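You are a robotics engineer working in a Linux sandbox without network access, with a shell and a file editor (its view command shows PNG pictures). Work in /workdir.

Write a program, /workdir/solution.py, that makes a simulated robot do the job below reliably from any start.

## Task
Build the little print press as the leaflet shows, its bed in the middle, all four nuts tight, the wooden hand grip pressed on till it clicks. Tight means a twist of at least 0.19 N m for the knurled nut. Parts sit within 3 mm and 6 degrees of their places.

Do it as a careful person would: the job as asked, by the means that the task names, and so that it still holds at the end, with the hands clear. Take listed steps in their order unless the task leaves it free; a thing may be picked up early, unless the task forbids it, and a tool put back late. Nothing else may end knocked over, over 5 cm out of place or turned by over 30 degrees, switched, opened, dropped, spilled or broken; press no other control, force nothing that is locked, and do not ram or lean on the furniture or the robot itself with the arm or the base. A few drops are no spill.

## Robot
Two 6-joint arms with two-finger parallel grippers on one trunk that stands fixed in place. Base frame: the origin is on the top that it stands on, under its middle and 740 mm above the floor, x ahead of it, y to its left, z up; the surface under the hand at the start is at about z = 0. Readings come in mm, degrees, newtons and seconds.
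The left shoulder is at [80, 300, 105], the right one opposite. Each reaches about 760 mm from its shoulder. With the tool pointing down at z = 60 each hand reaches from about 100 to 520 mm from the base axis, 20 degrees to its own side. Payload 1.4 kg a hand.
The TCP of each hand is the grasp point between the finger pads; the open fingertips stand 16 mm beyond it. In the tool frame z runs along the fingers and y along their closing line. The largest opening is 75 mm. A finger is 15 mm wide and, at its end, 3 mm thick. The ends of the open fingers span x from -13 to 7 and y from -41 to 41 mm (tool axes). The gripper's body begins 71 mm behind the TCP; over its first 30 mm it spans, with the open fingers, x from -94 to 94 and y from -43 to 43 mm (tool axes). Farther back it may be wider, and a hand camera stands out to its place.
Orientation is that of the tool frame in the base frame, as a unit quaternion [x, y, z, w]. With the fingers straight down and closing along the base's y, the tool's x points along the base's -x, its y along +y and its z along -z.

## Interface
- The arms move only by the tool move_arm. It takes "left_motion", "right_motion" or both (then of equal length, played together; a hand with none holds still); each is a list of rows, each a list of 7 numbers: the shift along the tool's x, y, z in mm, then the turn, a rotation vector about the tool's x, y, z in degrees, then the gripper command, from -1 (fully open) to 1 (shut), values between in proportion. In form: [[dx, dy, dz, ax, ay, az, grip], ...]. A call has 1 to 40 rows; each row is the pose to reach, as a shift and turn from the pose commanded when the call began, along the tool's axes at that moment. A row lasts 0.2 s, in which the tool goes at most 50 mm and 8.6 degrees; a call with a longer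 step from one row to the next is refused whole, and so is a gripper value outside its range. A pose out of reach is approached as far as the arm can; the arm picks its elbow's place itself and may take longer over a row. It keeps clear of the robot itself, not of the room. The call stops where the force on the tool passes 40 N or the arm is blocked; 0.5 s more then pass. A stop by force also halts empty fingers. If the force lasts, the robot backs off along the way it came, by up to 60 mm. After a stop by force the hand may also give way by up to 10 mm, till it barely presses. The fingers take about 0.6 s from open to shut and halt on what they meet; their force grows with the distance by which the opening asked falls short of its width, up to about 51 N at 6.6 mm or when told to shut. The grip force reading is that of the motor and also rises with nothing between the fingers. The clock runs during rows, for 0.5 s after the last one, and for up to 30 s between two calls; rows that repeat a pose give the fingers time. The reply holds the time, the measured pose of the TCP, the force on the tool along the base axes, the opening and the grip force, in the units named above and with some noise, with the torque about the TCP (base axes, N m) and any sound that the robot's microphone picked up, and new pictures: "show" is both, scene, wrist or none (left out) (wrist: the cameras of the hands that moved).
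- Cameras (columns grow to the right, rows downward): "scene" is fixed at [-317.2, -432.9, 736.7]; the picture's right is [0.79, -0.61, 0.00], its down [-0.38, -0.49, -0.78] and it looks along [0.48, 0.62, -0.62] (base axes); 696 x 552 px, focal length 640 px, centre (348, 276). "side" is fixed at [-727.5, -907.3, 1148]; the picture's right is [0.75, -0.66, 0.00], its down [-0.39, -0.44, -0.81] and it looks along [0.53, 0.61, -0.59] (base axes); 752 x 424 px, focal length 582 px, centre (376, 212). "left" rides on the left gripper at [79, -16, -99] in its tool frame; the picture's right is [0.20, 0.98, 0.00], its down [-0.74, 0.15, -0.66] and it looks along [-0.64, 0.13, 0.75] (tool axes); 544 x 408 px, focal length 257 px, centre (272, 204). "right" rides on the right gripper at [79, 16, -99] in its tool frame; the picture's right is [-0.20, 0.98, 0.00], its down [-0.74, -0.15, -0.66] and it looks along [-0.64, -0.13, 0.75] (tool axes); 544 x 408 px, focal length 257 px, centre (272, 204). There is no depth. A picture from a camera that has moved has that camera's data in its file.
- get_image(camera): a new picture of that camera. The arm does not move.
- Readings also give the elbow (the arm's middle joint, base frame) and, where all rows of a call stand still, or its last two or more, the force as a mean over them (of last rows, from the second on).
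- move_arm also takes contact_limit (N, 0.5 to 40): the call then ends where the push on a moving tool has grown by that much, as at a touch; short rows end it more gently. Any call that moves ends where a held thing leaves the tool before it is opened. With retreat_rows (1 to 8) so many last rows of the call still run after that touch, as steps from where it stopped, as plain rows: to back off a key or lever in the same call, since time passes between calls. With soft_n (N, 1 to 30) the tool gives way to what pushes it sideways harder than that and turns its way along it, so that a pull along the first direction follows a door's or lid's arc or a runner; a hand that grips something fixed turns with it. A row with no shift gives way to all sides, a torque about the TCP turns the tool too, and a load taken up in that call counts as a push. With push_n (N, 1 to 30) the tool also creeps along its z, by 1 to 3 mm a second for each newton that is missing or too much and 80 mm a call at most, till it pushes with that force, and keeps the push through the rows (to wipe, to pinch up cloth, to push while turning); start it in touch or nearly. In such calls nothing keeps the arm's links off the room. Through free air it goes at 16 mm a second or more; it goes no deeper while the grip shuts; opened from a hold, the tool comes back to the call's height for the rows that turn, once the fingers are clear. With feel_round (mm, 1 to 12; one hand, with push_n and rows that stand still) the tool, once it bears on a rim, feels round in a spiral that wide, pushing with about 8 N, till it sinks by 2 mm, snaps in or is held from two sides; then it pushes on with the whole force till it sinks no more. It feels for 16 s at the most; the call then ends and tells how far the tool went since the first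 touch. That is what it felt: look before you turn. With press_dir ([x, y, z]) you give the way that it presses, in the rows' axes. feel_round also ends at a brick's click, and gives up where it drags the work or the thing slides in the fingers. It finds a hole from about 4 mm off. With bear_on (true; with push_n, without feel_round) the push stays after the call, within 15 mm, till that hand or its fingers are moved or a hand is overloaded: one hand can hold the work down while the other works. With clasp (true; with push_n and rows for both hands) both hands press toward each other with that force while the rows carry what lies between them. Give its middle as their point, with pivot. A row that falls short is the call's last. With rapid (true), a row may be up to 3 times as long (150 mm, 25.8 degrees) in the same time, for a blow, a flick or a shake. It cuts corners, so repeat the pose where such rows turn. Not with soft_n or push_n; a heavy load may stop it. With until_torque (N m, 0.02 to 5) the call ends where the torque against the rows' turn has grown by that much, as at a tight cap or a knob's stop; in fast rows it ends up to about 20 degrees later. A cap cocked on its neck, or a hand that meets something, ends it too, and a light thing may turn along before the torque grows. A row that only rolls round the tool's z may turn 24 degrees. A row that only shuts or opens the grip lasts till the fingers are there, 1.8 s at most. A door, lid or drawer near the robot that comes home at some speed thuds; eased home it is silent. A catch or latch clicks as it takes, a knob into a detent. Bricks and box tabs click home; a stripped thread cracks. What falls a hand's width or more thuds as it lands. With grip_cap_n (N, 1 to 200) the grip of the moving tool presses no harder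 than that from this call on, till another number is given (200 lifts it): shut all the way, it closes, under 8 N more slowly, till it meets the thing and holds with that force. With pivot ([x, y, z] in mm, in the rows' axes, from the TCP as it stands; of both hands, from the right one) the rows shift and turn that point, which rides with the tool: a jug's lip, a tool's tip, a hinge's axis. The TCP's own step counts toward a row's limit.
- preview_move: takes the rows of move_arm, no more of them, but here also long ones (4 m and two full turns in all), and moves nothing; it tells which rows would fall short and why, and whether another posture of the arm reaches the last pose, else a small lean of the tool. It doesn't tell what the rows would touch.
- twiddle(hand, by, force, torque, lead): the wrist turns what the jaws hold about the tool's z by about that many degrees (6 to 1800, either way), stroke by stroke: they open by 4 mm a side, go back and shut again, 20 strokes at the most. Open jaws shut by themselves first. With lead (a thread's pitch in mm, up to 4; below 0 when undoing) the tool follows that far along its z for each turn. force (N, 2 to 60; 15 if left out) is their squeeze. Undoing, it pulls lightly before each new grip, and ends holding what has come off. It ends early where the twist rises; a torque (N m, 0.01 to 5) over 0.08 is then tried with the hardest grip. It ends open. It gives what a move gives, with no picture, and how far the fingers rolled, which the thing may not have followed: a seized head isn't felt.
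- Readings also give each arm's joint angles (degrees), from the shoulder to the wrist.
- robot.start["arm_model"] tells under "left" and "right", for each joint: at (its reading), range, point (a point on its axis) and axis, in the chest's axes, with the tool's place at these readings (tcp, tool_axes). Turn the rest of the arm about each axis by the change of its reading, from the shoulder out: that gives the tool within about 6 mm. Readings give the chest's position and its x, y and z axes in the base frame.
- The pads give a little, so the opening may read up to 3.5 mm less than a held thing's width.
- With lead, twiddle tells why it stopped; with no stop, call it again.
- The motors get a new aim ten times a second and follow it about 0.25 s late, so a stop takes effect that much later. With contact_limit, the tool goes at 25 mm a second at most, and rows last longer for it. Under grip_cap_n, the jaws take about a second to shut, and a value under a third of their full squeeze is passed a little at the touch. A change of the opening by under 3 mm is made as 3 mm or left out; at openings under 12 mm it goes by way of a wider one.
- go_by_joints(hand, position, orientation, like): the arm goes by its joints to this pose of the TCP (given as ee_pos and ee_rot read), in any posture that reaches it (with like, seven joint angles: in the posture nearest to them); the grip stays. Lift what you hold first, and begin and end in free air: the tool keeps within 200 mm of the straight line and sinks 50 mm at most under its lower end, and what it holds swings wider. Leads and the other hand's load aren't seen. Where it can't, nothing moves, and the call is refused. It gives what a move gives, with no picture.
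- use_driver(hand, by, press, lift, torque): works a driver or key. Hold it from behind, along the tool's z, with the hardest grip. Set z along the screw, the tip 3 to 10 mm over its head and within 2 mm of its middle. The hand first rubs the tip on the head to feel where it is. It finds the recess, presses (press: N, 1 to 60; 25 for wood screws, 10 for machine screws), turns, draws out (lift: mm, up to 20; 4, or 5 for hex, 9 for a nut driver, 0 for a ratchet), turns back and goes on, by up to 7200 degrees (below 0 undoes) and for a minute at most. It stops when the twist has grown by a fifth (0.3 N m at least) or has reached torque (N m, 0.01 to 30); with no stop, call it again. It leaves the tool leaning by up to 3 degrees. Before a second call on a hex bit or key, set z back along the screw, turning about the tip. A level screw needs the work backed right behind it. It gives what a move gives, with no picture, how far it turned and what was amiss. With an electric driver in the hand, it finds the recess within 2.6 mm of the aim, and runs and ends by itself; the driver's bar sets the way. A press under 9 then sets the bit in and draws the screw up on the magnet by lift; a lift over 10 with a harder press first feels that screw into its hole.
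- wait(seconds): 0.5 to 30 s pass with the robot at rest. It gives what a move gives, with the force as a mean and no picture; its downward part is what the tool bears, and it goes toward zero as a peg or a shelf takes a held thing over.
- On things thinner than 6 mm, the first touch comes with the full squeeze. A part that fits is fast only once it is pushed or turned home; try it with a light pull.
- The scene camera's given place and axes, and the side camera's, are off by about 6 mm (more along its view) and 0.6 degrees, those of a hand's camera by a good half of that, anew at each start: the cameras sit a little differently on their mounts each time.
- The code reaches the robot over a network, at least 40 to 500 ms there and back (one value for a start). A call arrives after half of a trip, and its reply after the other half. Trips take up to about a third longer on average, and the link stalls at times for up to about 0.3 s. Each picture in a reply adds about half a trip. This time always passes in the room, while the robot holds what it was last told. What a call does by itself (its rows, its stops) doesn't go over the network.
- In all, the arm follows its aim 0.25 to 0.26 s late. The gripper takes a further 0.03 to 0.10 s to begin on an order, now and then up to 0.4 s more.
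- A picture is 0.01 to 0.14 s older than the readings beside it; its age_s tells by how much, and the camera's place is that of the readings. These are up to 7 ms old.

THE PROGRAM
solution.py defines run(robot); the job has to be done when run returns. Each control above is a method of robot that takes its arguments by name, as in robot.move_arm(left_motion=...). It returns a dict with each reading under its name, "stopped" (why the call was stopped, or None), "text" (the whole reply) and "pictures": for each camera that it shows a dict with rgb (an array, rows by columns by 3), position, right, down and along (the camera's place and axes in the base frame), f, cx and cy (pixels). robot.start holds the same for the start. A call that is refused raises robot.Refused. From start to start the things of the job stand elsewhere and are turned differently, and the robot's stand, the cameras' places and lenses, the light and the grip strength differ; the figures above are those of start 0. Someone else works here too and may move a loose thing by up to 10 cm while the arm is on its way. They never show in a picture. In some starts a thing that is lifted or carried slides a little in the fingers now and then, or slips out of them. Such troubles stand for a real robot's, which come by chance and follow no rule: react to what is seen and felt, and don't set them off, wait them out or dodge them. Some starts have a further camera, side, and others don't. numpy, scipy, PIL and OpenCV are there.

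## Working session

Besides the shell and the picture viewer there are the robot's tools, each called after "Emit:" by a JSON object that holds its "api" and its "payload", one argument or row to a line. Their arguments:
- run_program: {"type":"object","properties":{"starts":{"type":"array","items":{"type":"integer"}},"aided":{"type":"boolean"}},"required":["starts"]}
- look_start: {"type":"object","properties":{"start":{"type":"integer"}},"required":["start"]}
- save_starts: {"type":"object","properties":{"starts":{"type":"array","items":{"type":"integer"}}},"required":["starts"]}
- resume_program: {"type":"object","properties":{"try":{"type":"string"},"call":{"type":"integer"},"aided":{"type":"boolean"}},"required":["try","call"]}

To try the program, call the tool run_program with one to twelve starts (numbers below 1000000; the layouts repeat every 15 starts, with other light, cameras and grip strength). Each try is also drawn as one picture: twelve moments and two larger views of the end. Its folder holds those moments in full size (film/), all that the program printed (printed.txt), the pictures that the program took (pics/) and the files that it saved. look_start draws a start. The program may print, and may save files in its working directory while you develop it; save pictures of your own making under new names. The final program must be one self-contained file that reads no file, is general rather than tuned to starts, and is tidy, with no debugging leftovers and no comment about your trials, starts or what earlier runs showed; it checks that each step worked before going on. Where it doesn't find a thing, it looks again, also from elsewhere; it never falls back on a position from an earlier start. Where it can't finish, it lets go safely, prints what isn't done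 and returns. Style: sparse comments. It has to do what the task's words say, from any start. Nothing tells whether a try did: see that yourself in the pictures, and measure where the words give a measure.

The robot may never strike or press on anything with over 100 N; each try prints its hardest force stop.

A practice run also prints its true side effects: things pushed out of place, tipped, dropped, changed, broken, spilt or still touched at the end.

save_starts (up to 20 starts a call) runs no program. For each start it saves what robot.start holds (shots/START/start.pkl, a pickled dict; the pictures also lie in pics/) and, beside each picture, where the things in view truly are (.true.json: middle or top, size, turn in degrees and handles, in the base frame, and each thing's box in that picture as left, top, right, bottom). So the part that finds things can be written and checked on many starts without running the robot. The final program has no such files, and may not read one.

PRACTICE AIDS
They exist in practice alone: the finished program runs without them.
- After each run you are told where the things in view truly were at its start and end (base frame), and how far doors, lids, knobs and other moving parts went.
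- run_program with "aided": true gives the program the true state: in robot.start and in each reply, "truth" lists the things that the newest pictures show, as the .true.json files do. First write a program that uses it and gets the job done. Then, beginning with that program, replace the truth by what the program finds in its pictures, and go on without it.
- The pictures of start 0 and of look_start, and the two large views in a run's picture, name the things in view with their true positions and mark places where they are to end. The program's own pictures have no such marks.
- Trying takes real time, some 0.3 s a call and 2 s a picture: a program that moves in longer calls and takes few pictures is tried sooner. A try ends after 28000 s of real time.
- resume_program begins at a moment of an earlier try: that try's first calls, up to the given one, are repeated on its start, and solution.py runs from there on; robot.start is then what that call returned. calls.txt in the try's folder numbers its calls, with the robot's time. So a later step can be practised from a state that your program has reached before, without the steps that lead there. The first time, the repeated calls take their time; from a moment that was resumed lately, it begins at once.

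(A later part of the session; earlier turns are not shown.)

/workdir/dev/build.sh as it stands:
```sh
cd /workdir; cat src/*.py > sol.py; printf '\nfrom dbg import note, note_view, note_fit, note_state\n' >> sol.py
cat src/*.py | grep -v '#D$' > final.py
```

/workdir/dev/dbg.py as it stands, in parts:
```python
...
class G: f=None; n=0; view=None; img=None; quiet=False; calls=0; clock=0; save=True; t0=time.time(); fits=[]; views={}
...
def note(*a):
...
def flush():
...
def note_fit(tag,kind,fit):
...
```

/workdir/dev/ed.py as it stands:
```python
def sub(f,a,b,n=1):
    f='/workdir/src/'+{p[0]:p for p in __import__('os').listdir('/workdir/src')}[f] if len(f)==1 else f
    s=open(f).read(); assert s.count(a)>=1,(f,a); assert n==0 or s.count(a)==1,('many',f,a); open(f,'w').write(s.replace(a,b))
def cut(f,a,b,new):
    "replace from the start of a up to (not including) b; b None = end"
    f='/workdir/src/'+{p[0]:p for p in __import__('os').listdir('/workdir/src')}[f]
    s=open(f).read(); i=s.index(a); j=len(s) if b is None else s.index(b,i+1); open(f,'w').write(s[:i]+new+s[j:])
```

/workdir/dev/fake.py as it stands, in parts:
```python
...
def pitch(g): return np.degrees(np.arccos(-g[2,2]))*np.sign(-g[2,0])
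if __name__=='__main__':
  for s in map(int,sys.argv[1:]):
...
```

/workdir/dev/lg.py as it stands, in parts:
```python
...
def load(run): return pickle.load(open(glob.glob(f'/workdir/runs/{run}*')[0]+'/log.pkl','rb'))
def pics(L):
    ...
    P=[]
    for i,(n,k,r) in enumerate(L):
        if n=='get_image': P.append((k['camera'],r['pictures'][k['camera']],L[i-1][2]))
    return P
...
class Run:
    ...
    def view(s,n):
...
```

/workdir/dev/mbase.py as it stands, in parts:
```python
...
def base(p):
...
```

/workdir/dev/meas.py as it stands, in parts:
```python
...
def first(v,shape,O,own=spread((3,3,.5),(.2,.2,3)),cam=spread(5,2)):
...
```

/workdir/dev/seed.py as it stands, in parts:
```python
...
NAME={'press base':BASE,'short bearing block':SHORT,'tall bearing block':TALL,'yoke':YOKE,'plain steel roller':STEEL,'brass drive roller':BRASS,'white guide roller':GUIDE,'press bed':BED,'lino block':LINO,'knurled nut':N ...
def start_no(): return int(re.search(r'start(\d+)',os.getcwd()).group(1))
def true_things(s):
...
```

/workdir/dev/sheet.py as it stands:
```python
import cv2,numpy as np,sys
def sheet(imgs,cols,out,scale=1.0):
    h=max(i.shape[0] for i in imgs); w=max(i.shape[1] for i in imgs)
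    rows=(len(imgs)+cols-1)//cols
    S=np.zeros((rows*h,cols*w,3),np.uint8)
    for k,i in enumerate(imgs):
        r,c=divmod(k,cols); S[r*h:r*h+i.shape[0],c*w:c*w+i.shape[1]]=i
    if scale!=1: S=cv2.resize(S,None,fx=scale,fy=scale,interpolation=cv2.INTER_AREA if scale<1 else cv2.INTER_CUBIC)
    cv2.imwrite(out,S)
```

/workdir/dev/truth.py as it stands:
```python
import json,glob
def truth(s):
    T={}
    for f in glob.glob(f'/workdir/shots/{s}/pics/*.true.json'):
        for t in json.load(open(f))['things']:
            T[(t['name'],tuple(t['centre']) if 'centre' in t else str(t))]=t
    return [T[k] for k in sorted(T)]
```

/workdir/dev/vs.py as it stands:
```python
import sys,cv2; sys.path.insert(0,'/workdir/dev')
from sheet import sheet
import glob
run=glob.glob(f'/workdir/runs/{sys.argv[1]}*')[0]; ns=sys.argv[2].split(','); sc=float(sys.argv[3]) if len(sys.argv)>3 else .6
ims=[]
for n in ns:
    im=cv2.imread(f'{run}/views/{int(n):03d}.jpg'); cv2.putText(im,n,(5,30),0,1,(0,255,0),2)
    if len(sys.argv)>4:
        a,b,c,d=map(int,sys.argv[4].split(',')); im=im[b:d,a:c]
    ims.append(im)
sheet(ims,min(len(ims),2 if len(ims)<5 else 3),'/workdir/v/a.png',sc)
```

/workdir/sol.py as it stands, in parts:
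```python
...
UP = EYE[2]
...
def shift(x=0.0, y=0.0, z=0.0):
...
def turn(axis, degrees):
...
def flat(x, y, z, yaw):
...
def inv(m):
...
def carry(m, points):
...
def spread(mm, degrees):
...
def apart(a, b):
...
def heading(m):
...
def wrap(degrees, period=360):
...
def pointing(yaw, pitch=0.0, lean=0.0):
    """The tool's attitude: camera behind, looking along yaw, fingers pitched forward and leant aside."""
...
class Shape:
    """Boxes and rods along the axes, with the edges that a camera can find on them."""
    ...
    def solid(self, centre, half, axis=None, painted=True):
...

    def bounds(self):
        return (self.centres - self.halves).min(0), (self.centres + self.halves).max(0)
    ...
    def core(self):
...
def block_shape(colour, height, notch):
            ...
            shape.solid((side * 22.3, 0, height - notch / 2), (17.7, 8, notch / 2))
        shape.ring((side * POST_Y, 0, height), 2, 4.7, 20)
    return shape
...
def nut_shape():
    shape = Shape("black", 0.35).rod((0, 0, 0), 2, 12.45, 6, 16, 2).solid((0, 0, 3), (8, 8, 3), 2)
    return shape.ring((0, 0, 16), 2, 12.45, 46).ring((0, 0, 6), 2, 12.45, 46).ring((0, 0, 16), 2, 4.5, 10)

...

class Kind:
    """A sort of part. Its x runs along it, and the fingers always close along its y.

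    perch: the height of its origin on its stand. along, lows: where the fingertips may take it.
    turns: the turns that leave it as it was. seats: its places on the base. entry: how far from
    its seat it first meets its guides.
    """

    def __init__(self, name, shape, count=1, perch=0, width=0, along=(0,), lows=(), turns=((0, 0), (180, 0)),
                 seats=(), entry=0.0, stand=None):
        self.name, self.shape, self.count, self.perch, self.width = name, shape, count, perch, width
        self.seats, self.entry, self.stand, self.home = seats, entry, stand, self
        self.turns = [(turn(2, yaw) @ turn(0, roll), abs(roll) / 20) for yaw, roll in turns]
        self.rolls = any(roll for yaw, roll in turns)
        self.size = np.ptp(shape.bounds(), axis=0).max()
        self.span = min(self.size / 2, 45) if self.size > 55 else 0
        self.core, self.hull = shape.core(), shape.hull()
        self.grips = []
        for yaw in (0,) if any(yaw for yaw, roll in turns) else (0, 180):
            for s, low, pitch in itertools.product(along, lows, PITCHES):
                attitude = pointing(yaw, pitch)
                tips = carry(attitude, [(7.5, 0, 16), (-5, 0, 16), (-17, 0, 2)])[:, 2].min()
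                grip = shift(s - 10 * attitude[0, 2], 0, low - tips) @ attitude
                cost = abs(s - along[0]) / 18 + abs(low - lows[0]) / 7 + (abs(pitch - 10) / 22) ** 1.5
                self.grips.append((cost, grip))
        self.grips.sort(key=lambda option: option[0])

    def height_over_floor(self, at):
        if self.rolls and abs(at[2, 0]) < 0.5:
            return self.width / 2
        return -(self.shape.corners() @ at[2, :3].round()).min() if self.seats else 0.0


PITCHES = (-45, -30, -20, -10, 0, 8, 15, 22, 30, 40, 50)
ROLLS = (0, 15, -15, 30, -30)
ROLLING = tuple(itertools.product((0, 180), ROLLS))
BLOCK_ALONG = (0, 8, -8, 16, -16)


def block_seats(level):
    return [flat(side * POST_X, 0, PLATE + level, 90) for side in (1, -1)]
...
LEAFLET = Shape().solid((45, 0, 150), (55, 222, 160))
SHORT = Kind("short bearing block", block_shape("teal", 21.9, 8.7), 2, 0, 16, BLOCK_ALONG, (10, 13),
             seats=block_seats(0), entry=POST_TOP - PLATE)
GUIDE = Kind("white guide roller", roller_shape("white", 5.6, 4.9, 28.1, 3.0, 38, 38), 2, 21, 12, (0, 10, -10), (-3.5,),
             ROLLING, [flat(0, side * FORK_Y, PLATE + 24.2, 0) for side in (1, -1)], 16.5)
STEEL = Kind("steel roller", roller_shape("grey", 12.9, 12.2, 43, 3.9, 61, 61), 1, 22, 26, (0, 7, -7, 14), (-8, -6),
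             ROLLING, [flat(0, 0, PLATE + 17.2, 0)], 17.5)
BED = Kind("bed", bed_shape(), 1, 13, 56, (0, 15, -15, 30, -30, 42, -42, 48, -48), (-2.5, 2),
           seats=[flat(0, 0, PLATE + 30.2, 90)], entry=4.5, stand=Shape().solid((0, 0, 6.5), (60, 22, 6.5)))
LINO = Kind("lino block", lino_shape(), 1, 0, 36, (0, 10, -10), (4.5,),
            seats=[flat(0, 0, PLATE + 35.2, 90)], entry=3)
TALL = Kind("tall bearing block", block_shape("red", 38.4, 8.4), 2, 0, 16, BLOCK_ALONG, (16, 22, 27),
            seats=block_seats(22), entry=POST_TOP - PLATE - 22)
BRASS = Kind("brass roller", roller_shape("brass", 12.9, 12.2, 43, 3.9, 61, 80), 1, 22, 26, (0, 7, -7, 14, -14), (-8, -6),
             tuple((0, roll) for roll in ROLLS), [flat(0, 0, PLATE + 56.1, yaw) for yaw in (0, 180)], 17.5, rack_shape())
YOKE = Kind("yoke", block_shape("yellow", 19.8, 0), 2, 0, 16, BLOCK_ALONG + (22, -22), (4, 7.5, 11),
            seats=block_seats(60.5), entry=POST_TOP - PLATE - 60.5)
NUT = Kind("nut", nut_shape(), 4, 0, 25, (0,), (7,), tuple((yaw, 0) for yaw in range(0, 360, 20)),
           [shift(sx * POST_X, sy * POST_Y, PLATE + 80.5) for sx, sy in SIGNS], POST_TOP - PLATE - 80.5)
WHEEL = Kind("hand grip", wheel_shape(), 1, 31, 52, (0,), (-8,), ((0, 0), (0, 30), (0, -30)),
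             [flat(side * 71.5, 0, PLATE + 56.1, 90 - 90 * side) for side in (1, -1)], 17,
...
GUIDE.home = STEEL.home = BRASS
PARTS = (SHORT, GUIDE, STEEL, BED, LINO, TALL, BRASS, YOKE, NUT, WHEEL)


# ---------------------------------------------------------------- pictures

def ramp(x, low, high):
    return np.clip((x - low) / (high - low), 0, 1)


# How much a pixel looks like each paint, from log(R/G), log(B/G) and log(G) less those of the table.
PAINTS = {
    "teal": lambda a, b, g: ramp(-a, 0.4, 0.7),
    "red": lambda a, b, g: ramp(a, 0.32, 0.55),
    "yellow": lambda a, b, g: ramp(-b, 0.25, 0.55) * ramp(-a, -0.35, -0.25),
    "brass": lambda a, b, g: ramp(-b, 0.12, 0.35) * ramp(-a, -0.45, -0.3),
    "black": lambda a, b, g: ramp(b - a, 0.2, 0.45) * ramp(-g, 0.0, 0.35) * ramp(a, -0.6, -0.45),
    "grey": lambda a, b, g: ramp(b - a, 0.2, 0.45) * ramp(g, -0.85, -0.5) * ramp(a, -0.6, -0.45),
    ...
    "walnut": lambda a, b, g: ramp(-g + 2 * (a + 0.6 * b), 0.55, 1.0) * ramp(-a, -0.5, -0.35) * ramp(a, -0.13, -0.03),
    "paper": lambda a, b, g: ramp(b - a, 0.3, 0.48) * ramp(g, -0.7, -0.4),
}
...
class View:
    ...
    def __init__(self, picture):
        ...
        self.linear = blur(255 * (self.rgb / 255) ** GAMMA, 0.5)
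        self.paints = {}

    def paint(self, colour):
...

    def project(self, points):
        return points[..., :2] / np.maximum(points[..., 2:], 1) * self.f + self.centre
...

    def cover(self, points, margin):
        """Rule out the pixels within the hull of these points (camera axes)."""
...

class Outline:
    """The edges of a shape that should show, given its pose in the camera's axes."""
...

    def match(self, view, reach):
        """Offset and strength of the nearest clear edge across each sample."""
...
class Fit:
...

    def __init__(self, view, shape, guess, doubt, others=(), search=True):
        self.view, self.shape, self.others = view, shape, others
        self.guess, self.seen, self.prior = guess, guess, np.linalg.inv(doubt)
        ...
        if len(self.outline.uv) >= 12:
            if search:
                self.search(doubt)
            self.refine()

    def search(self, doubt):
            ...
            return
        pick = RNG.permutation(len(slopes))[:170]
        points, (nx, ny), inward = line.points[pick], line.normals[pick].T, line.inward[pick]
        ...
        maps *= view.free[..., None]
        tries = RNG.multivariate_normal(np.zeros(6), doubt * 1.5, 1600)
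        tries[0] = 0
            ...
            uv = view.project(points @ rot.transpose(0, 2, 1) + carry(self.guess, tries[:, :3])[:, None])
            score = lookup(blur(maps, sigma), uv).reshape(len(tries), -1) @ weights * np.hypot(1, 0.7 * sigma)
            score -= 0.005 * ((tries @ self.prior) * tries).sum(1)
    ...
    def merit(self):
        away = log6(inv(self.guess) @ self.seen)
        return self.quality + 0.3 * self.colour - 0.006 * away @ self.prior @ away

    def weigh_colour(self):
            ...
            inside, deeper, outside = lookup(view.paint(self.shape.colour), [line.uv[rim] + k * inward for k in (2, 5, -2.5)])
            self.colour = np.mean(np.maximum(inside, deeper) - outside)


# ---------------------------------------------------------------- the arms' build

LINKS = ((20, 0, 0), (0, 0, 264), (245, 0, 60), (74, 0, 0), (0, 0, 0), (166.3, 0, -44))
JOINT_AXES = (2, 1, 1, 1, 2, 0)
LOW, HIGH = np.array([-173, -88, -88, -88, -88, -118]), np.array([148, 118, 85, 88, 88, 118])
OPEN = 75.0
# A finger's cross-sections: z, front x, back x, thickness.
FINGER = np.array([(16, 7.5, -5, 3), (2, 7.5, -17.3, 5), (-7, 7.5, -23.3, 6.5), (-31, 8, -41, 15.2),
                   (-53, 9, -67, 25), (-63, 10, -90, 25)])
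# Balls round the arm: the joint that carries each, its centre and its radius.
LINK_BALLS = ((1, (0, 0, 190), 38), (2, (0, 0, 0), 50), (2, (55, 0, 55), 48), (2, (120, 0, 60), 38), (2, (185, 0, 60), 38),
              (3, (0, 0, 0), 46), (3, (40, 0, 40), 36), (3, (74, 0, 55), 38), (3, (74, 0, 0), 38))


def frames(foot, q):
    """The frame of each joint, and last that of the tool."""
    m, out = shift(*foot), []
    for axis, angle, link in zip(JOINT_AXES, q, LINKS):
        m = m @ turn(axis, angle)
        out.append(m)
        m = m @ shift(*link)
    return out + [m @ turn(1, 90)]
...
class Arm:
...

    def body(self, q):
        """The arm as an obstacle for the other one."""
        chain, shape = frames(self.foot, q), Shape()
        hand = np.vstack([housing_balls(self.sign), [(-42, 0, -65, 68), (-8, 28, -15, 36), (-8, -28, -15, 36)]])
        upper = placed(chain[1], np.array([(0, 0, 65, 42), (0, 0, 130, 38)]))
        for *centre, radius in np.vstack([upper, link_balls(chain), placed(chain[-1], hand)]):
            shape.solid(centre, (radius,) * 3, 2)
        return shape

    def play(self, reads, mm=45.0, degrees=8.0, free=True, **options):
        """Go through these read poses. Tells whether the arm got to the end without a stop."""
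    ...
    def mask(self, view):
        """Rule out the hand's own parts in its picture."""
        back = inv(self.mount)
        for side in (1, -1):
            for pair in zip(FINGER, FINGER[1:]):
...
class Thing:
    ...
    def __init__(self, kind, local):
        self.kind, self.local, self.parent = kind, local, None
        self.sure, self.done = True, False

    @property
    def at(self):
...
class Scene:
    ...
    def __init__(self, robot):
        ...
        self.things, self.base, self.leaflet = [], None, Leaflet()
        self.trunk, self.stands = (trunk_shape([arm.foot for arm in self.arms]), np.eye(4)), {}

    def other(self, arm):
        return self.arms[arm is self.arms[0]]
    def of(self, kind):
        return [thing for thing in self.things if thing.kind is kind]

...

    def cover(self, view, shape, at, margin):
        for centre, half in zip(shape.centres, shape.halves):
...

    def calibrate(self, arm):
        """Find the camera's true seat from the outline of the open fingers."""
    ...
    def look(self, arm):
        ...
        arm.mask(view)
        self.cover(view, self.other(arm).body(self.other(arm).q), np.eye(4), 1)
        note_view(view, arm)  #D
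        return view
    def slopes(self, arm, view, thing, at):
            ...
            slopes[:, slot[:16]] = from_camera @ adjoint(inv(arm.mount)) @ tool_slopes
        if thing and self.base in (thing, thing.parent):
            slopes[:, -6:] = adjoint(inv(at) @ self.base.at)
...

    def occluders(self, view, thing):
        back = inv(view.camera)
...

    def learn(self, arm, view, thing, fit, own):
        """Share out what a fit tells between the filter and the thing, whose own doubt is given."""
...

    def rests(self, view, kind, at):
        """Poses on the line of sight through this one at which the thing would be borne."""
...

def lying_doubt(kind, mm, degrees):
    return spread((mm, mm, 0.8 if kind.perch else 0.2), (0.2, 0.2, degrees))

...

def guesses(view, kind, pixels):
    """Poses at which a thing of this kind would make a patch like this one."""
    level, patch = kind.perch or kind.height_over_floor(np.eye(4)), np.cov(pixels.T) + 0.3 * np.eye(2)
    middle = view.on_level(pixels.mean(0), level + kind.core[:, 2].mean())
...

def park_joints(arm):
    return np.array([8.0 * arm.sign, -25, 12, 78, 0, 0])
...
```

View /workdir/v/a.png

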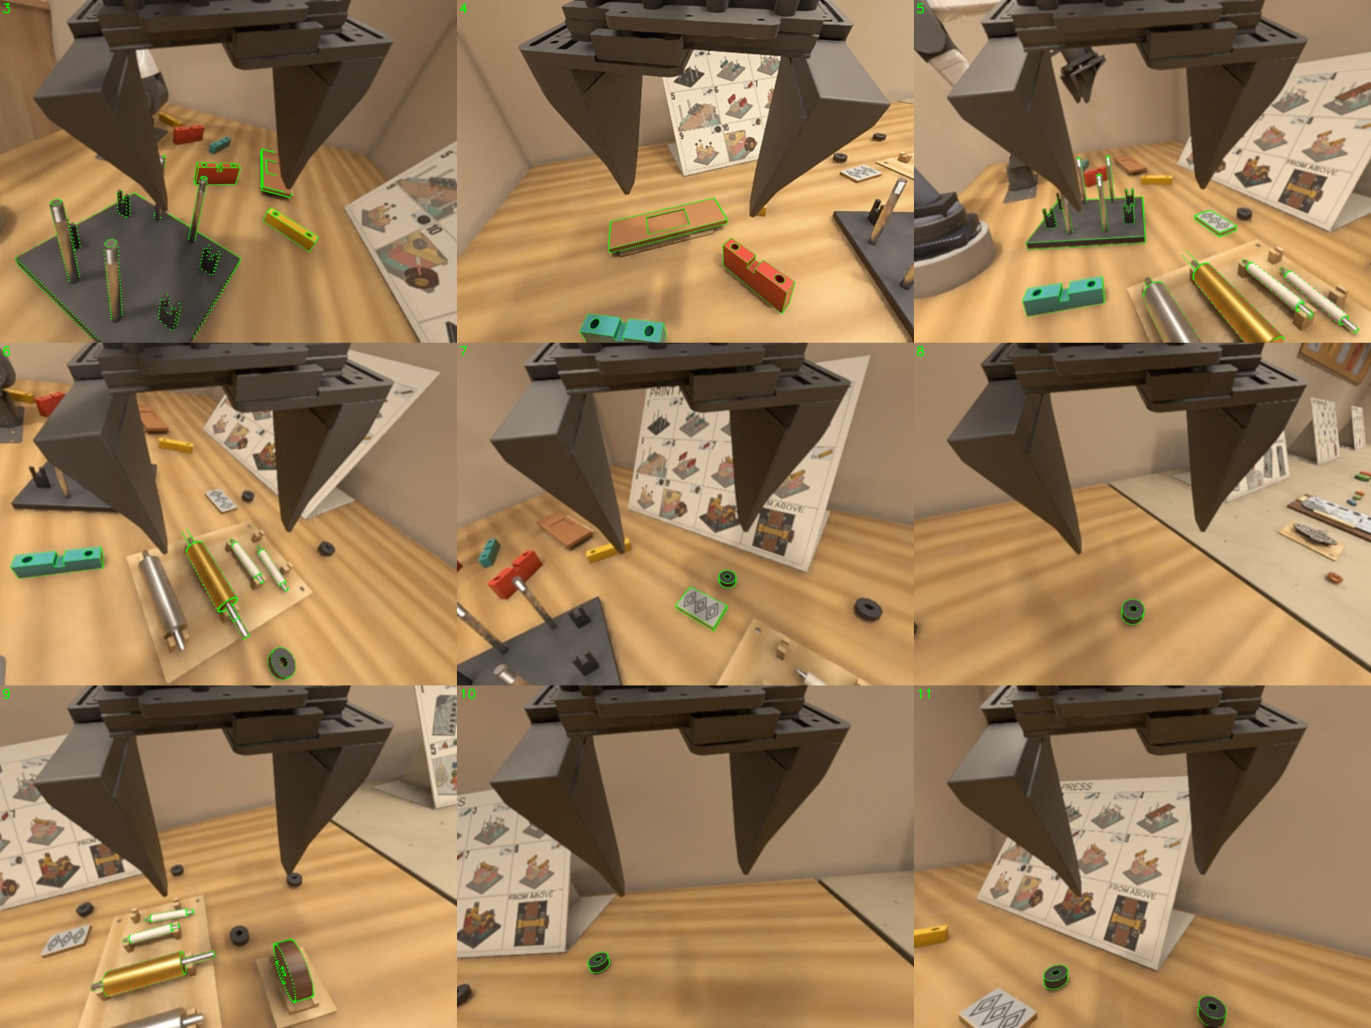

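```bash
cd /workdir; cp -r src src_ctx4; cat > /tmp/e1.py <<'E'
import sys; sys.path.insert(0,'/workdir/dev')
from ed import *
# ---- geometry
sub('a','''    def bounds(self):''','''    def moved(self, m):
        """A copy, turned by right angles and shifted."""
        shape, rot = Shape(self.colour, self.rough), m[:3, :3].round()
        shape.centres, shape.painted = carry(m, self.centres), self.painted
        shape.halves, shape.axes = self.halves @ np.abs(rot.T), self.axes @ np.abs(rot.T)
        shape.lines = [(carry(m, points), tangents @ rot.T, outs) for points, tangents, outs in self.lines]
        shape.limbs = [(carry(m, middle), np.abs(rot[:, axis]).argmax(), *rest) for middle, axis, *rest in self.limbs]
        return shape

    def cages(self):
        """For each solid, points that span it."""
        box = np.array(list(itertools.product((1, -1), repeat=3)))
        drum = np.array([(z, np.cos(a), np.sin(a)) for z in (1, -1) for a in np.radians(np.arange(0, 360, 30))])
        return [centre + half * (np.roll(drum, axis.argmax(), 1) if axis.any() else box)
                for centre, half, axis in zip(self.centres, self.halves, self.axes)]

    def bounds(self):''')
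# ---- parts
sub('b','''        shape.ring((side * POST_Y, 0, height), 2, 4.7, 20)''','''        shape.ring((side * POST_Y, 0, height), 2, 4.7, 20).ring((side * POST_Y, 0, 0), 2, 4.7, 20)''')
sub('b','''    return shape.ring((0, 0, 16), 2, 12.45, 46).ring((0, 0, 6), 2, 12.45, 46).ring((0, 0, 16), 2, 4.5, 10)''',
'''    shape.ring((0, 0, 16), 2, 12.45, 46).ring((0, 0, 6), 2, 12.45, 46).ring((0, 0, 0), 2, 8, 16)
    return shape.ring((0, 0, 16), 2, 4.5, 10).ring((0, 0, 0), 2, 4.5, 10)''')
cut('b','class Kind:','PITCHES = ','''class Kind:
    """A sort of part in one way of lying. Its x runs along it, and the fingers close along its y.

    along, lows: where the fingertips may take it. turns: the turns that leave it as it was.
    perches: the heights of its origin on its stand. seats: its places on the base. entry: how
    far from its seat it first meets its guides.
    """

    def __init__(self, name, shape, count=1, perches=(), width=0, along=(0,), lows=(), turns=((0, 0), (180, 0)),
                 seats=(), entry=0.0, stand=None):
        self.name, self.shape, self.count, self.perches, self.width = name, shape, count, perches, width
        self.seats, self.entry, self.stand, self.home = seats, entry, stand, self
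        self.family, self.frame, self.tumbles = self, np.eye(4), []
        self.turns = [(turn(2, yaw) @ turn(0, roll), abs(roll) / 20) for yaw, roll in turns]
        self.rolls = any(roll for yaw, roll in turns)
        self.period = min([yaw for yaw, roll in turns if yaw] + [360])
        self.size, self.rise = np.ptp(shape.bounds(), axis=0).max(), max(0.0, -shape.bounds()[0][2])
        self.span = min(self.size / 2, 45) if self.size > 55 else 0
        self.core, self.hull = shape.core(), shape.hull()
        self.grips = []
        for yaw in (0, 180) if self.period == 360 else (0,):
            for s, low, pitch in itertools.product(along, lows, PITCHES):
                attitude = pointing(yaw, pitch)
                tips = carry(attitude, [(7.5, 0, 16), (-5, 0, 16), (-17, 0, 2)])[:, 2].min()
                grip = shift(s - 10 * attitude[0, 2], 0, low - tips) @ attitude
                cost = abs(s - along[0]) / 18 + abs(low - lows[0]) / 7 + (abs(pitch - 10) / 22) ** 1.5
                self.grips.append((cost, grip))
        self.grips.sort(key=lambda option: option[0])

    def tumble(self, rot, along, lows, turns=((0, 0),), colour=None):
        """Add a way in which the part may lie after a fall."""
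        low, high = self.shape.moved(rot).bounds()
        frame = shift(*-(low + high)[:2] / 2, -low[2]) @ rot
        kind = Kind(self.name, self.shape.moved(frame), 0, (), high[1] - low[1], along, lows, turns)
        kind.family, kind.frame = self, frame
        if colour:
            kind.shape.colour, kind.shape.painted = colour, np.ones_like(kind.shape.painted)
        self.tumbles.append(kind)


''')
sub('b','''ROLLING = tuple(itertools.product((0, 180), ROLLS))''','''ROLLING = tuple(itertools.product((0, 180), ROLLS))
EITHER_WAY, ROUND = ((0, 0), (180, 0)), tuple((yaw, 0) for yaw in range(0, 360, 20))''')
sub('b','''21.9, 8.7), 2, 0, 16''','''21.9, 8.7), 2, (), 16''')
sub('b','''38, 38), 2, 21, 12''','''38, 38), 2, (11, 21), 12''')
sub('b','''61, 61), 1, 22, 26''','''61, 61), 1, (22,), 26''')
sub('b','''bed_shape(), 1, 13, 56''','''bed_shape(), 1, (13,), 56''')
sub('b','''lino_shape(), 1, 0, 36''','''lino_shape(), 1, (), 36''')
sub('b','''38.4, 8.4), 2, 0, 16''','''38.4, 8.4), 2, (), 16''')
sub('b','''61, 80), 1, 22, 26''','''61, 80), 1, (22,), 26''')
sub('b','''19.8, 0), 2, 0, 16''','''19.8, 0), 2, (), 16''')
sub('b','''nut_shape(), 4, 0, 25, (0,), (7,), tuple((yaw, 0) for yaw in range(0, 360, 20)),''','''nut_shape(), 4, (), 25, (0,), (7,), ROUND,''')
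sub('b','''wheel_shape(), 1, 31, 52''','''wheel_shape(), 1, (31,), 52''')
sub('b','''PARTS = (SHORT, GUIDE, STEEL, BED, LINO, TALL, BRASS, YOKE, NUT, WHEEL)''','''PARTS = (SHORT, GUIDE, STEEL, BED, LINO, TALL, BRASS, YOKE, NUT, WHEEL)

ENDS = (26, -26, 18, -18, 0)
for block in (SHORT, TALL, YOKE):
    block.tumble(turn(0, 90), ENDS, (3,), EITHER_WAY if block is YOKE else ((0, 0),))
    block.tumble(turn(1, 90), (0,), (62, 55), EITHER_WAY if block is YOKE else ((0, 0),))
    if block is not YOKE:
        block.tumble(turn(0, 180), ENDS, (block.shape.bounds()[1][2] - 16,), EITHER_WAY)
BED.tumble(turn(0, 180), (45, -45, 60, -60, 30, -30), (1.8,), EITHER_WAY)
LINO.tumble(turn(0, 180), (18, -18, 12, -12), (1.8,), EITHER_WAY, "pale")
NUT.tumble(turn(0, 180), (0,), (2,), ROUND)
NUT.tumble(turn(1, 90), (3,), (7,))
WHEEL.tumble(turn(1, -90), (0,), (2,), ROUND)
WHEEL.tumble(turn(1, 90), (0,), (5,), ROUND)
# Paints that can be taken for each other.
ALIKE = (("teal",), ("red",), ("yellow", "brass"), ("grey", "white"), ("black",), ("clay",), ("walnut",), ("pale",))''')
# ---- vision
sub('c','''    "paper":''','''    "pale": lambda a, b, g: ramp(b, 0.03, 0.1) * ramp(-b, -0.33, -0.25) * ramp(g, -0.3, -0.05),
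    "paper":''')
sub('c','''        self.paints = {}
''','''        self.paints, self.maps = {}, {}
''')
sub('c','''    def project(self, points):''','''    def cues(self, colour, sigma):
        """The direction of the edges and the slope of a paint, blurred."""
        key = colour, round(3 * np.log(sigma))
        if key not in self.maps:
            paint = self.paint(colour) if colour else np.zeros_like(self.free, np.float32)
            maps = np.dstack([self.grain] + [cv2.Sobel(paint, -1, *order, scale=0.4) for order in ((1, 0), (0, 1))])
            sigma = np.exp(key[1] / 3)
            self.maps[key] = blur(maps * self.free[..., None], sigma) * np.float32(np.hypot(1, 0.7 * sigma))
        return self.maps[key]

    def project(self, points):''')
cut('c','    def cover(self, points, margin):','class Outline:','''    def cover(self, mask, cages, at=None, margin=1):
        """Clear the mask within the hull of each set of points, given from at or else from the camera."""
        for points in cages:
            points = np.asarray(points) if at is None else carry(inv(self.camera) @ at, points)
            points = points[points[:, 2] > 5]
            if len(points) > 2:
                hull = cv2.convexHull(np.int32(np.clip(self.project(points), -3000, 3000).round()))
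                cv2.fillConvexPoly(mask, hull, 0)
                cv2.polylines(mask, [hull], True, 0, 2 * margin)


''')
sub('c','''    def match(self, view, reach):''','''    def pattern(self, count):
        """Some of the samples, and the weights with which the picture's cues there count for a match."""
        pick = RNG.permutation(len(self.uv))[:count]
        (nx, ny), inward, weights = self.normals[pick].T, self.inward[pick], self.weights[pick, None]
        return pick, np.float32(np.c_[nx * nx - ny * ny, 2 * nx * ny, inward * nx, inward * ny] * weights / weights.sum()).ravel()

    def match(self, view, reach):''')
cut('c','        pick = RNG.permutation(len(slopes))[:170]','        tries = RNG.multi','''        pick, weights = line.pattern(170)
        points = line.points[pick]
''')
sub('c','''lookup(blur(maps, sigma), uv).reshape(len(tries), -1) @ weights * np.hypot(1, 0.7 * sigma)''','''lookup(view.cues(self.shape.colour, sigma), uv).reshape(len(tries), -1) @ weights''')
sub('c','''            self.colour = np.mean(np.maximum(inside, deeper) - outside)
''','''            self.colour = np.mean(np.maximum(inside, deeper) - outside)


def proposals(view, kind, pixels, level):
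    """Poses at which a thing of this kind matches the picture best, on this patch of paint."""
    centre = kind.core.mean(0)
    middle = view.on_level(pixels.mean(0), level + centre[2])
    size = kind.size * view.f / np.linalg.norm(middle - view.camera[:3, 3])
    spots = pixels[RNG.integers(len(pixels), size=260)] + RNG.normal(0, size / 30, (260, 2))
    spots[:100] = pixels.mean(0) + RNG.normal(0, size / 16, (100, 2))
    cues, found = view.cues(kind.shape.colour, np.clip(size / 32, 1.2, 6)), []
    for yaw in range(0, kind.period, 10) if kind.period > 20 else (0,):
        seen = inv(view.camera) @ flat(*middle, yaw) @ shift(*-centre)
        line = Outline(view, kind.shape, seen, ())
        if line.share > 0.45 and len(line.uv) >= 12:
            pick, weights = line.pattern(130)
            scores = lookup(cues, line.uv[pick] - pixels.mean(0) + spots[:, None]).reshape(len(spots), -1) @ weights
            found.append((scores.max(), yaw, flat(*view.on_level(spots[scores.argmax()], level + centre[2]), yaw) @ shift(*-centre)))
    best = []
    for score, yaw, at in sorted(found, key=lambda option: -option[0]):
        if all(abs(wrap(yaw - other[1], kind.period)) > 25 and score > 0.7 * other[0] for other in best):
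            best.append((score, yaw, at))
    return [(score, at) for score, _, at in best[:3]]
''')
# ---- arm
cut('e','    def body(self, q):','    def play(self','''    def body(self, q):
        """The arm as an obstacle for the other one."""
        chain, shape = frames(self.foot, q), Shape()
        hand = np.vstack([housing_balls(self.sign), [(-42, 0, -65, 68), (-8, 28, -15, 36), (-8, -28, -15, 36)]])
        upper = placed(chain[1], np.array([(0, 0, 65, 42), (0, 0, 130, 38)]))
        for *centre, radius in np.vstack([upper, link_balls(chain), placed(chain[-1], hand)]):
            shape.solid(centre, (radius,) * 3, 2)
        return shape

''')
cut('e','        back = inv(self.mount)\n        for side',None,'''        fingers = [[(x, side * (self.gap / 2 + y), z) for z, front, rear, thick in pair for x in (front, rear) for y in (0, thick + 1)]
                   for side in (1, -1) for pair in zip(FINGER, FINGER[1:])]
        view.cover(view.free, fingers + [list(itertools.product((10, -93), (-52, 52), (-60.5, -90)))], self.at, 3)
''')
E
python /tmp/e1.py && python - <<'E'
import sys; sys.path.insert(0,'/workdir/dev')
from ed import *
sub('c','''    def cover(self, mask, cages, at=None, margin=1):
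        """Clear the mask within the hull of each set of points, given from at or else from the camera."""
        for points in cages:
            points = np.asarray(points) if at is None else carry(inv(self.camera) @ at, points)
''','''    def cover(self, mask, cages, at, margin=1):
        """Clear the mask within the hull of each set of points."""
        for points in cages:
            points = carry(inv(self.camera) @ at, points)
''')
E
python dev/vs.py 015_start4 1 0.5 >/dev/null; ls runs/015_start4/views | tail -1; grep -n "view" runs/015_start4/out.txt | awk '$1>="[379" && $1<"[405"' | head -0; grep -E "^\[(3[6-9][0-9]|40[0-9]) " runs/015_start4/out.txt | grep -E "view|found" | cut -c1-110
```

```text
161.jpg
[363 712] view 72 left tcp [168.68 372.23  96.75] gap 74.90 q [ 35. -34.  44.  75. -14.  57.]
[372 732] view 73 left tcp [459.58 392.67  93.81] gap 74.90 q [ 12.  30. -18.  78.  20. -85.]
[382 752] view 74 left tcp [216.89 293.81 181.46] gap 74.90 q [ -9. -30.  24.  81.   1.  18.]
[382 752] found yoke [274.36 332.43  -0.01] 166.52 again
[385 757] view 75 left tcp [243.39 339.49  94.95] gap 74.90 q [ 13. -21.  38.  63.  -7.  24.]
[394 773] view 76 left tcp [215.63 293.78 180.19] gap 74.90 q [ -9. -30.  24.  81.   1.  18.]
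[397 778] view 77 left tcp [245.41 340.09  95.18] gap 74.90 q [ 13. -21.  38.  63.  -7.  24.]
[404 791] view 78 left tcp [293.54 162.88 155.19] gap 15.60 q [-29.  -3.  10.  73.   6. -29.]
[407 795] view 79 left tcp [294.37 162.51 140.82] gap 15.60 q [-29.  -3.  13.  70.   6. -29.]
```

```bash
cd /workdir; python dev/vs.py 015_start4 74,76,78,81 0.6
```

```text
(no output)
```

View /workdir/v/a.png

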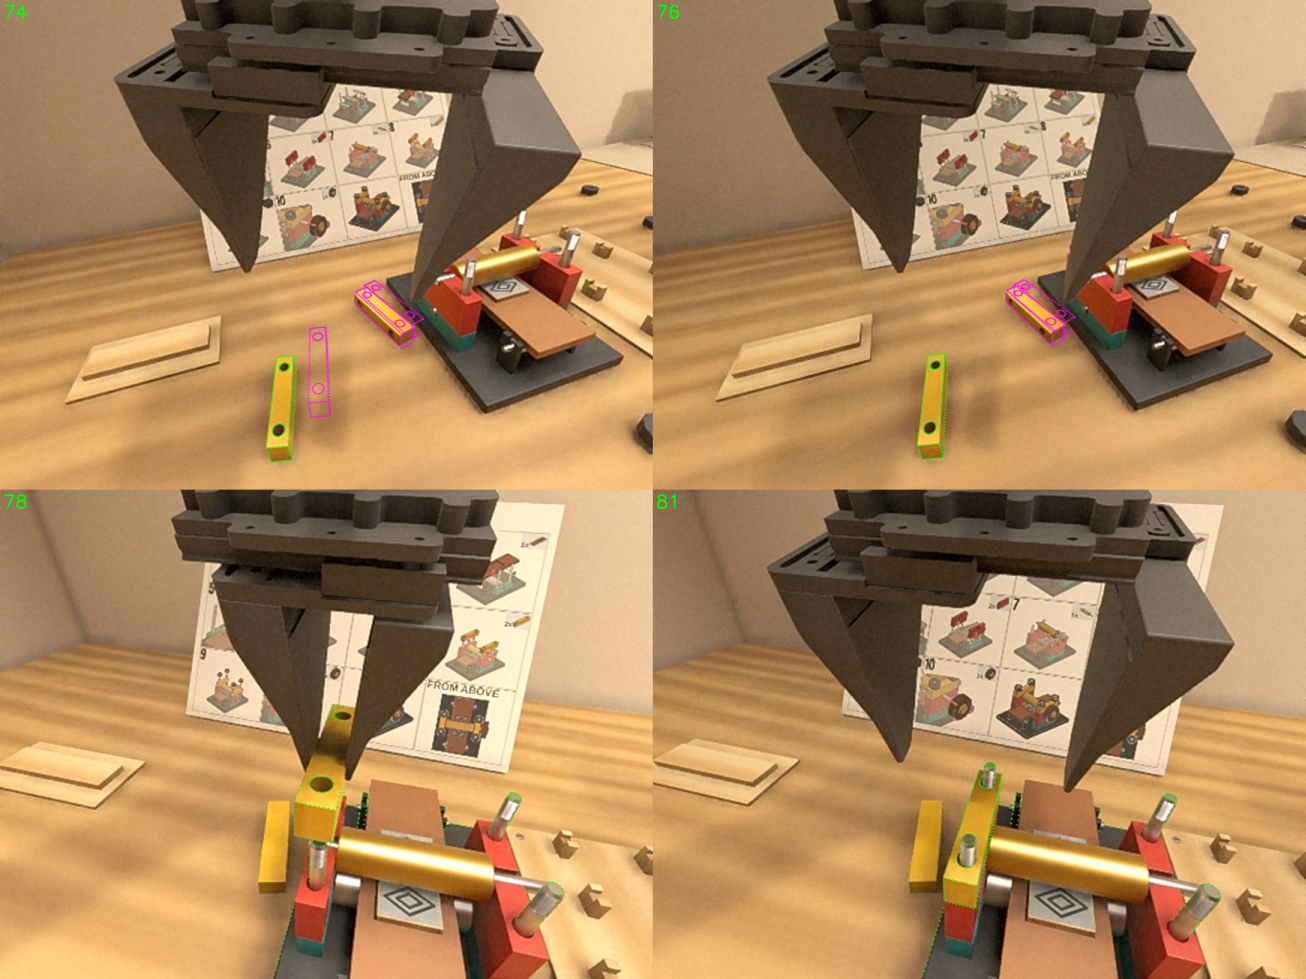

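```bash
cd /workdir; cat > /tmp/e2.py <<'E'
import sys; sys.path.insert(0,'/workdir/dev')
from ed import *
sub('f','''        self.sure, self.done = True, False
''','''        self.sure, self.done = True, False
        self.eye, self.nearest, self.sightings = None, np.inf, 0
''')
sub('f','''        self.trunk, self.stands = (trunk_shape([arm.foot for arm in self.arms]), np.eye(4)), {}
''','''        self.trunk, self.stands = (trunk_shape([arm.foot for arm in self.arms]), np.eye(4)), {}
        self.fallen, self.hints = set(), []
''')
sub('f','''        return [thing for thing in self.things if thing.kind is kind]''','''        return [thing for thing in self.things if thing.kind.family is kind]''')
cut('f','    def cover(self, view, shape','    def calibrate','''    def hide(self, view, arms):
        """Rule out the trunk and these arms in a picture."""
        for shape in [self.trunk[0]] + [arm.body(arm.q) for arm in arms]:
            view.cover(view.free, shape.cages(), np.eye(4))

    def glance(self, picture):
        """Use a fixed camera's picture to find the leaflet, and for hints where to look."""
        view = View(picture)
        self.hide(view, self.arms)
        self.leaflet.vote(view, view.free > 0)
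        self.search(None, view)

''')
sub('f','''        self.cover(view, self.other(arm).body(self.other(arm).q), np.eye(4), 1)
''','''        self.hide(view, [self.other(arm)])
''')
sub('f','''        if thing and self.base in (thing, thing.parent):''','''        if thing and self.base and self.base in (thing, thing.parent):''')
cut('f','    def occluders(self','    def learn(','''    def occluders(self, view, thing, at):
        """What may hide a thing that is at this pose; what rests on it goes along with it."""
        back = inv(view.camera)
        near = [(t.kind.shape, at @ t.local if thing and t.parent is thing else t.at) for t in self.things if t is not thing and t.sure]
        near += [(kind.stand, place) for kind, place in self.stands.items()]
        return [(shape, back @ place) for shape, place in near if np.linalg.norm((place - at)[:3, 3]) < 230]

''')
cut('f','    def rests(self','def lying_doubt','''    def levels(self, kind, at):
        """The heights at which a thing may lie there, each with how unlikely it is."""
        floor = 0.0 if kind is BASE else self.floor(at)
        at_home = kind.perches and (floor > 0 or kind.home not in self.stands)
        levels = {floor + kind.rise: 0.06 if at_home else 0.0}
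        if at_home:
            levels = {z: odds for z, odds in levels.items() if np.abs(np.subtract(kind.perches, z)).min() > 1}
            levels.update(dict.fromkeys(kind.perches, 0.0))
        return levels

    def measure(self, arm, view, thing, own, least=0.55):
        """Fit a thing where it is expected. Tells whether it was there."""
        kind, loose = thing.kind, thing.parent is None and thing is not self.base
        if thing is self.base:
            self.doubt[-6:, -6:] += own
            own = np.zeros((6, 6))
        slopes = self.slopes(arm, view, thing, thing.at)
        doubt = slopes @ self.doubt @ slopes.T + own + spread(0.4, 0.4)
        places = [(thing.at, 0.0)]
        if loose:
            # If it lies higher or lower than thought, it is on the line of sight along which it was seen.
            ray = UP if thing.eye is None else (thing.at[:3, 3] - thing.eye) / (thing.at[2, 3] - thing.eye[2])
            places = [(shift(*ray * (z - thing.at[2, 3])) @ thing.at, odds) for z, odds in self.levels(kind, thing.at).items()]
        fits = [Fit(view, kind.shape, inv(view.camera) @ at, doubt, self.occluders(view, thing, at), odds) for at, odds in places]
        fit = max(fits, key=Fit.merit)
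        note_fit("measure", kind, fit)  #D
        if fit.quality < least or (loose and fit.colour < 0.15):
            return False
        before, thing.local = thing.local, view.camera @ fit.guess if loose else thing.local
        if not self.learn(arm, view, thing, fit, own):
            thing.local = before
            return False
        if loose:
            self.sighted(view, thing)
        return True

    def sighted(self, view, thing):
        thing.eye, thing.sightings = view.camera[:3, 3], thing.sightings + 1
        if thing.kind.stand and thing.sightings <= 4 and abs(thing.at[2, 3] - thing.kind.perches[0]) < 3:
            known = self.stands.get(thing.kind)
            if known is None or apart(known, thing.at)[0] < 45:
                self.stands[thing.kind] = flat(*thing.at[:2, 3], 0, heading(thing.at))

    def forget(self, thing):
        self.things.remove(thing)
        if thing.sightings == 1:
            self.stands.pop(thing.kind, None)

    def in_view(self, view, thing):
        seen = inv(view.camera) @ thing.at
        if not 0 < seen[2, 3] < np.linalg.norm(seen[:3, 3]) < 250 + 2 * thing.kind.size:
            return False
        share = Outline(view, thing.kind.shape, seen, self.occluders(view, thing, thing.at)).share
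        return share > (0.5 if thing is self.base else 0.8)

    def scan(self, arm, view, things):
        """Check these loose things if the picture shows them, then search it for what is missing."""
        for thing in sorted(things, key=lambda t: -t.kind.size):
            if thing.parent is None and self.in_view(view, thing):
                missed, thing.sure = not thing.sure, self.measure(arm, view, thing, lying_doubt(thing.kind, 3, 3))
                if missed and not thing.sure and thing is not self.base:
                    self.forget(thing)
        self.search(arm, view)

    def search(self, arm, view):
        """Look for missing things on each patch of their paint that nothing explains yet."""
        for colours in ALIKE:
            missing = self.missing()
            kinds = [kind for family in (BASE,) + PARTS for kind in [family] + family.tumbles * (family in self.fallen)
                     if kind.shape.colour in colours and (family in missing or len(colours) > 1)]
            if any(kind.family in missing for kind in kinds):
                for pixels in self.patches(view, colours):
                    self.identify(arm, view, pixels, kinds)

    def patches(self, view, colours):
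        mask = np.uint8(np.max([view.paint(colour) for colour in colours], 0) > 0.45) * view.free
        for shape, at in [(t.kind.shape, t.at) for t in self.things if t.sure] + self.leaflet.obstacles():
            view.cover(mask, shape.cages(), at)
        mask = cv2.morphologyEx(mask, cv2.MORPH_OPEN, np.ones((2, 2)))
        count, labels, stats, _ = cv2.connectedComponentsWithStats(cv2.morphologyEx(mask, cv2.MORPH_CLOSE, np.ones((3, 3))))
        areas = stats[1:, cv2.CC_STAT_AREA]
        return [np.argwhere(labels == i + 1)[:, ::-1] for i in np.argsort(-areas)[:14] if areas[i] > 30]

    def identify(self, arm, view, pixels, kinds):
        """Let these kinds compete for a patch; where none wins or it is too far off, keep it as a hint."""
        spot, options = view.on_level(pixels.mean(0), 12), []
        far = np.linalg.norm(spot - view.camera[:3, 3])
        for kind in kinds:
            levels = self.levels(kind, shift(*spot))
            level = min(levels, key=levels.get)
            area = cv2.contourArea(cv2.convexHull(np.float32(view.project(carry(inv(view.camera) @ flat(*spot[:2], level, 45), kind.core)))))
            if not (within_reach(self.arms, spot) and 0.22 * area < len(pixels) < (8 if kind is GUIDE else 3) * area):
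                continue
            self.hints.append((kind.family, spot))
            if arm and far < 290 + 2 * kind.size and (kind.family in self.missing() or kind.shape.colour in ALIKE[2] + ALIKE[3]):
                options += [(score, kind, at) for score, at in proposals(view, kind, pixels, level)]
        options.sort(key=lambda option: -option[0])
        fits = [(self.fit_anew(arm, view, kind, at), kind) for score, kind, at in options[:5] if score > max(0.2, 0.6 * options[0][0])]
        fits = [(fit, kind) for fit, kind in fits if fit.colour > 0.25 and fit.share > (0.45 if kind is BASE else 0.7)]
        if fits:
            fit, kind = max(fits, key=lambda option: option[0].merit() + 0.2 * option[0].covers(pixels) - 0.02 * (option[1].count == 0))
            if fit.quality > 0.66 and kind.family in self.missing():
                self.adopt(arm, view, kind, fit)

    def fit_anew(self, arm, view, kind, at):
        slopes, ray = self.slopes(arm, view, None, at), (inv(at) @ view.camera)[:3, 3]
        doubt, errors = spread(1.5 + kind.size / 35, (1, 1, 5)), slopes @ self.doubt @ slopes.T
        doubt[3:, 3:] += errors[3:, 3:]
        doubt[:3, :3] += np.outer(ray, ray) * ((errors[2, 2] + 16 * bool(kind.perches)) / ray[2] ** 2 + 0.01 ** 2)
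        fit = Fit(view, kind.shape, inv(view.camera) @ at, doubt, self.occluders(view, self.base if kind is BASE else None, at))
        note_fit("anew", kind, fit)  #D
        return fit

    def adopt(self, arm, view, kind, fit):
        """Take a new find for a thing that had gone astray, or else for one not seen before."""
        at, eye = view.camera @ fit.seen, view.camera[:3, 3]
        levels = self.levels(kind, at)
        level = min(levels, key=lambda z: abs(z - at[2, 3]) + 100 * levels[z])
        thing = Thing(kind, flat(*(eye + (at[:3, 3] - eye) * (level - eye[2]) / (at[2, 3] - eye[2])), heading(at)))
        clash = [t for t in self.things if t.kind.shape.distance(carry(inv(t.at) @ thing.at, kind.core)).min() < -4]
        if any(t.sure and not (kind is BASE and t.parent) for t in clash):
            return
        own, old = lying_doubt(kind, 30, 20), self.base
        if kind is BASE:
            self.base = thing
            self.doubt[-6:], self.doubt[:, -6:] = 0, 0
            self.doubt[-6:, -6:], own = own, np.zeros((6, 6))
        if not self.learn(arm, view, thing, fit, own):
            self.base = old
        elif kind is BASE and old:
            flips = [thing.local @ m for m, _ in BASE.turns]
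            self.base, old.local, old.sure = old, min(flips, key=lambda m: apart(m, old.local)[1]), True
            self.doubt[-6:], self.doubt[:, -6:] = 0, 0
            self.doubt[-6:, -6:] = lying_doubt(BASE, 3, 2)
        else:
            astray = sorted((t for t in self.of(kind.family) if not t.sure), key=lambda t: apart(t.at, thing.at)[0])[:1]
            for ghost in {*astray, *(t for t in clash if not t.sure and t is not self.base)}:
                self.forget(ghost)
            self.things.append(thing)
            self.sighted(view, thing)
            thing.nearest = np.linalg.norm(fit.seen[:3, 3])
            note("found", kind.name, thing.at[:3, 3], heading(thing.at), "tumbled" * (kind.count == 0))  #D


def within_reach(arms, points):
    reach = np.min([np.linalg.norm((points - arm.foot)[..., :2], axis=-1) for arm in arms], 0)
    return (reach > 55) & (reach < 640) & (points[..., 0] > -100)


''')
sub('f','''0.8 if kind.perch else 0.2''','''(3 if len(kind.perches) > 1 else 0.8) if kind.perches else 0.2''')
cut('f','def guesses(','def park_joints','')
sub('c','''    def __init__(self, view, shape, guess, doubt, others=(), search=True):
        self.view, self.shape, self.others = view, shape, others''','''    def __init__(self, view, shape, guess, doubt, others=(), odds=0.0):
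        self.view, self.shape, self.others, self.odds = view, shape, others, odds''')
sub('c','''            if search:
                self.search(doubt)
''','''            self.search(doubt)
''')
sub('c','''        return self.quality + 0.3 * self.colour - 0.006 * away @ self.prior @ away
''','''        return self.quality + 0.3 * self.colour - 0.006 * away @ self.prior @ away - self.odds

    def covers(self, pixels):
        """The share of these pixels that the shape accounts for."""
        back = inv(self.seen)
        return np.isfinite(self.shape.entry(back[:3, 3], carry(back, self.view.rays(pixels[::5])), 1).min(0)).mean()
''')
for f in 'gh':
    sub(f,'kind.height_over_floor(np.eye(4))','kind.rise',0)
E
python /tmp/e2.py && sh dev/build.sh && cat > dev/bed.py <<'E'
# replay logged pictures through the scene's detection
import sys; sys.path[:0]=['/workdir','/workdir/dev']
import os; os.environ['OMP_NUM_THREADS']='1'
from lg import *
import seed,time,re,dbg,sol
cv2.setNumThreads(1)
class Fake:
    def __init__(s,L): s.L=L; s.start=L[0][2]; s.i=0
    def wait(s,**k): return s.L[s.i-1][2]
    def get_image(s,**k): return s.L[s.i][2]
EXTRA={0:[(600,-161)],4:[(371,-236)],7:[(106,-448)],10:[(105,-492)],11:[(369,-39)],2:[(553,-296)],3:[(170,-48)],6:[(486,-252)],8:[(315,-352)],9:[(517,-315)]}
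def truth_of(s):
    T=seed.true_things(s); br=[t for t in T if t.kind is BRASS][0].at[:3,3]
    T[-1].local=flat(br[0]-45,br[1]-156,31,-90)
    return T+[Thing(NUT,flat(*p,0,0)) for p in EXTRA.get(s%15,[])]
def replay(run,verbose=False,upto=99,each=None):
    L=load(run); s=int(re.search(r'start(\d+)',run).group(1)); R=Fake(L); sc=Scene(R); T=truth_of(s)
    dbg.G.quiet=not verbose; dbg.G.save=verbose; dbg.G.n=0; dbg.G.spy=R; dbg.G.f=sys.stdout
    n=0; first={}; t0=time.time(); false=[]
    for c in ('scene','side'):
        if c in R.start['pictures']: sc.glance(R.start['pictures'][c])
    for i,(name,k,r) in enumerate(L):
        if name!='get_image' or k['camera'] not in('left','right'): continue
        R.i=i; n+=1; arm=sc.arms[k['camera']=='right']; sc.other(arm).take(L[i-1][2])
        if n>upto: break
        if n<=2: sc.calibrate(arm); continue
        v=sc.look(arm); sc.leaflet.vote(v,v.free>0); sc.scan(arm,v,list(sc.things))
        if each: each(n,sc,arm,v)
        for t in sc.things:
            m=[o for o in T if o.kind is t.kind and apart(t.at,o.at)[0]<40]
            if m: first.setdefault(min(m,key=lambda o:apart(t.at,o.at)[0]),n)
            elif t not in [f for f,_ in false]: false.append((t,n))
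    dbg.flush()
    out=[]
    for o in T:
        m=[t for t in sc.things if t.sure and o.kind is t.kind and apart(t.at,o.at)[0]<40]
        if not m: out.append(f"MISS {o.kind.name[:5]}{o.at[:2,3].round()}"+(f'(had {first[o]})' if o in first else ''))
        else:
            t=min(m,key=lambda t:apart(t.at,o.at)[0])
            if abs(t.at[2,3]-o.at[2,3])>2.5 or (o.kind not in(GUIDE,NUT) and abs(wrap(heading(t.at)-heading(o.at),o.kind.period))>6): out.append(f"OFF {o.kind.name[:5]} z{t.at[2,3]:.0f}/{o.at[2,3]:.0f} yaw{wrap(heading(t.at)-heading(o.at),o.kind.period):.0f} n{t.sightings}")
    out+=[f"FALSE {t.kind.name[:5]}{t.at[:3,3].round()}@{k}"+('' if t in sc.things and t.sure else ' gone') for t,k in false]
    print(run,n,'views %.0fs'%(time.time()-t0),'last',max(first.values(),default=0),'; '.join(out),flush=True)
    return sc
if __name__=='__main__':
    os.chdir('/workdir/v')
    if sys.argv[1]=='-v': replay(sys.argv[2],True,int(sys.argv[3]))
    else:
        for r in sys.argv[1:]: replay(r)
E
(python dev/bed.py 024_start32 024_start33 024_start34 024_start35 024_start36 & python dev/bed.py 024_start37 024_start38 024_start39 024_start41; wait)
```

```text
024_start37 18 views 18s last 18 MISS nut[ 548. -423.]
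024_start32 18 views 19s last 18 MISS nut[ 414. -490.]; MISS lino [174. 189.]; MISS steel[ 225. -215.]; FALSE lino [293. -41.   0.]@3; FALSE nut[153. 180.  -0.]@14
024_start38 18 views 16s last 15 MISS nut[ 148. -348.]; MISS tall [175. 435.]; MISS white[ 390. -215.]
024_start33 18 views 19s last 17 MISS steel[ 225. -215.]; OFF white z10/21 yaw-1 n1; MISS yoke[169. 438.]; FALSE white[333. -84.   5.]@3 gone
024_start39 18 views 12s last 16 MISS nut[ 160. -432.]; OFF white z6/11 yaw16 n2; FALSE white[283. -81.  21.]@3 gone
024_start34 18 views 13s last 15 MISS nut[ 72. -50.]
024_start41 18 views 12s last 16 
024_start35 18 views 12s last 17 MISS nut[ 179. -348.]; FALSE nut[ 488. -145.   -0.]@17
024_start36 18 views 11s last 11 MISS tall [154. 366.]; MISS yoke[ 79. 445.]
```

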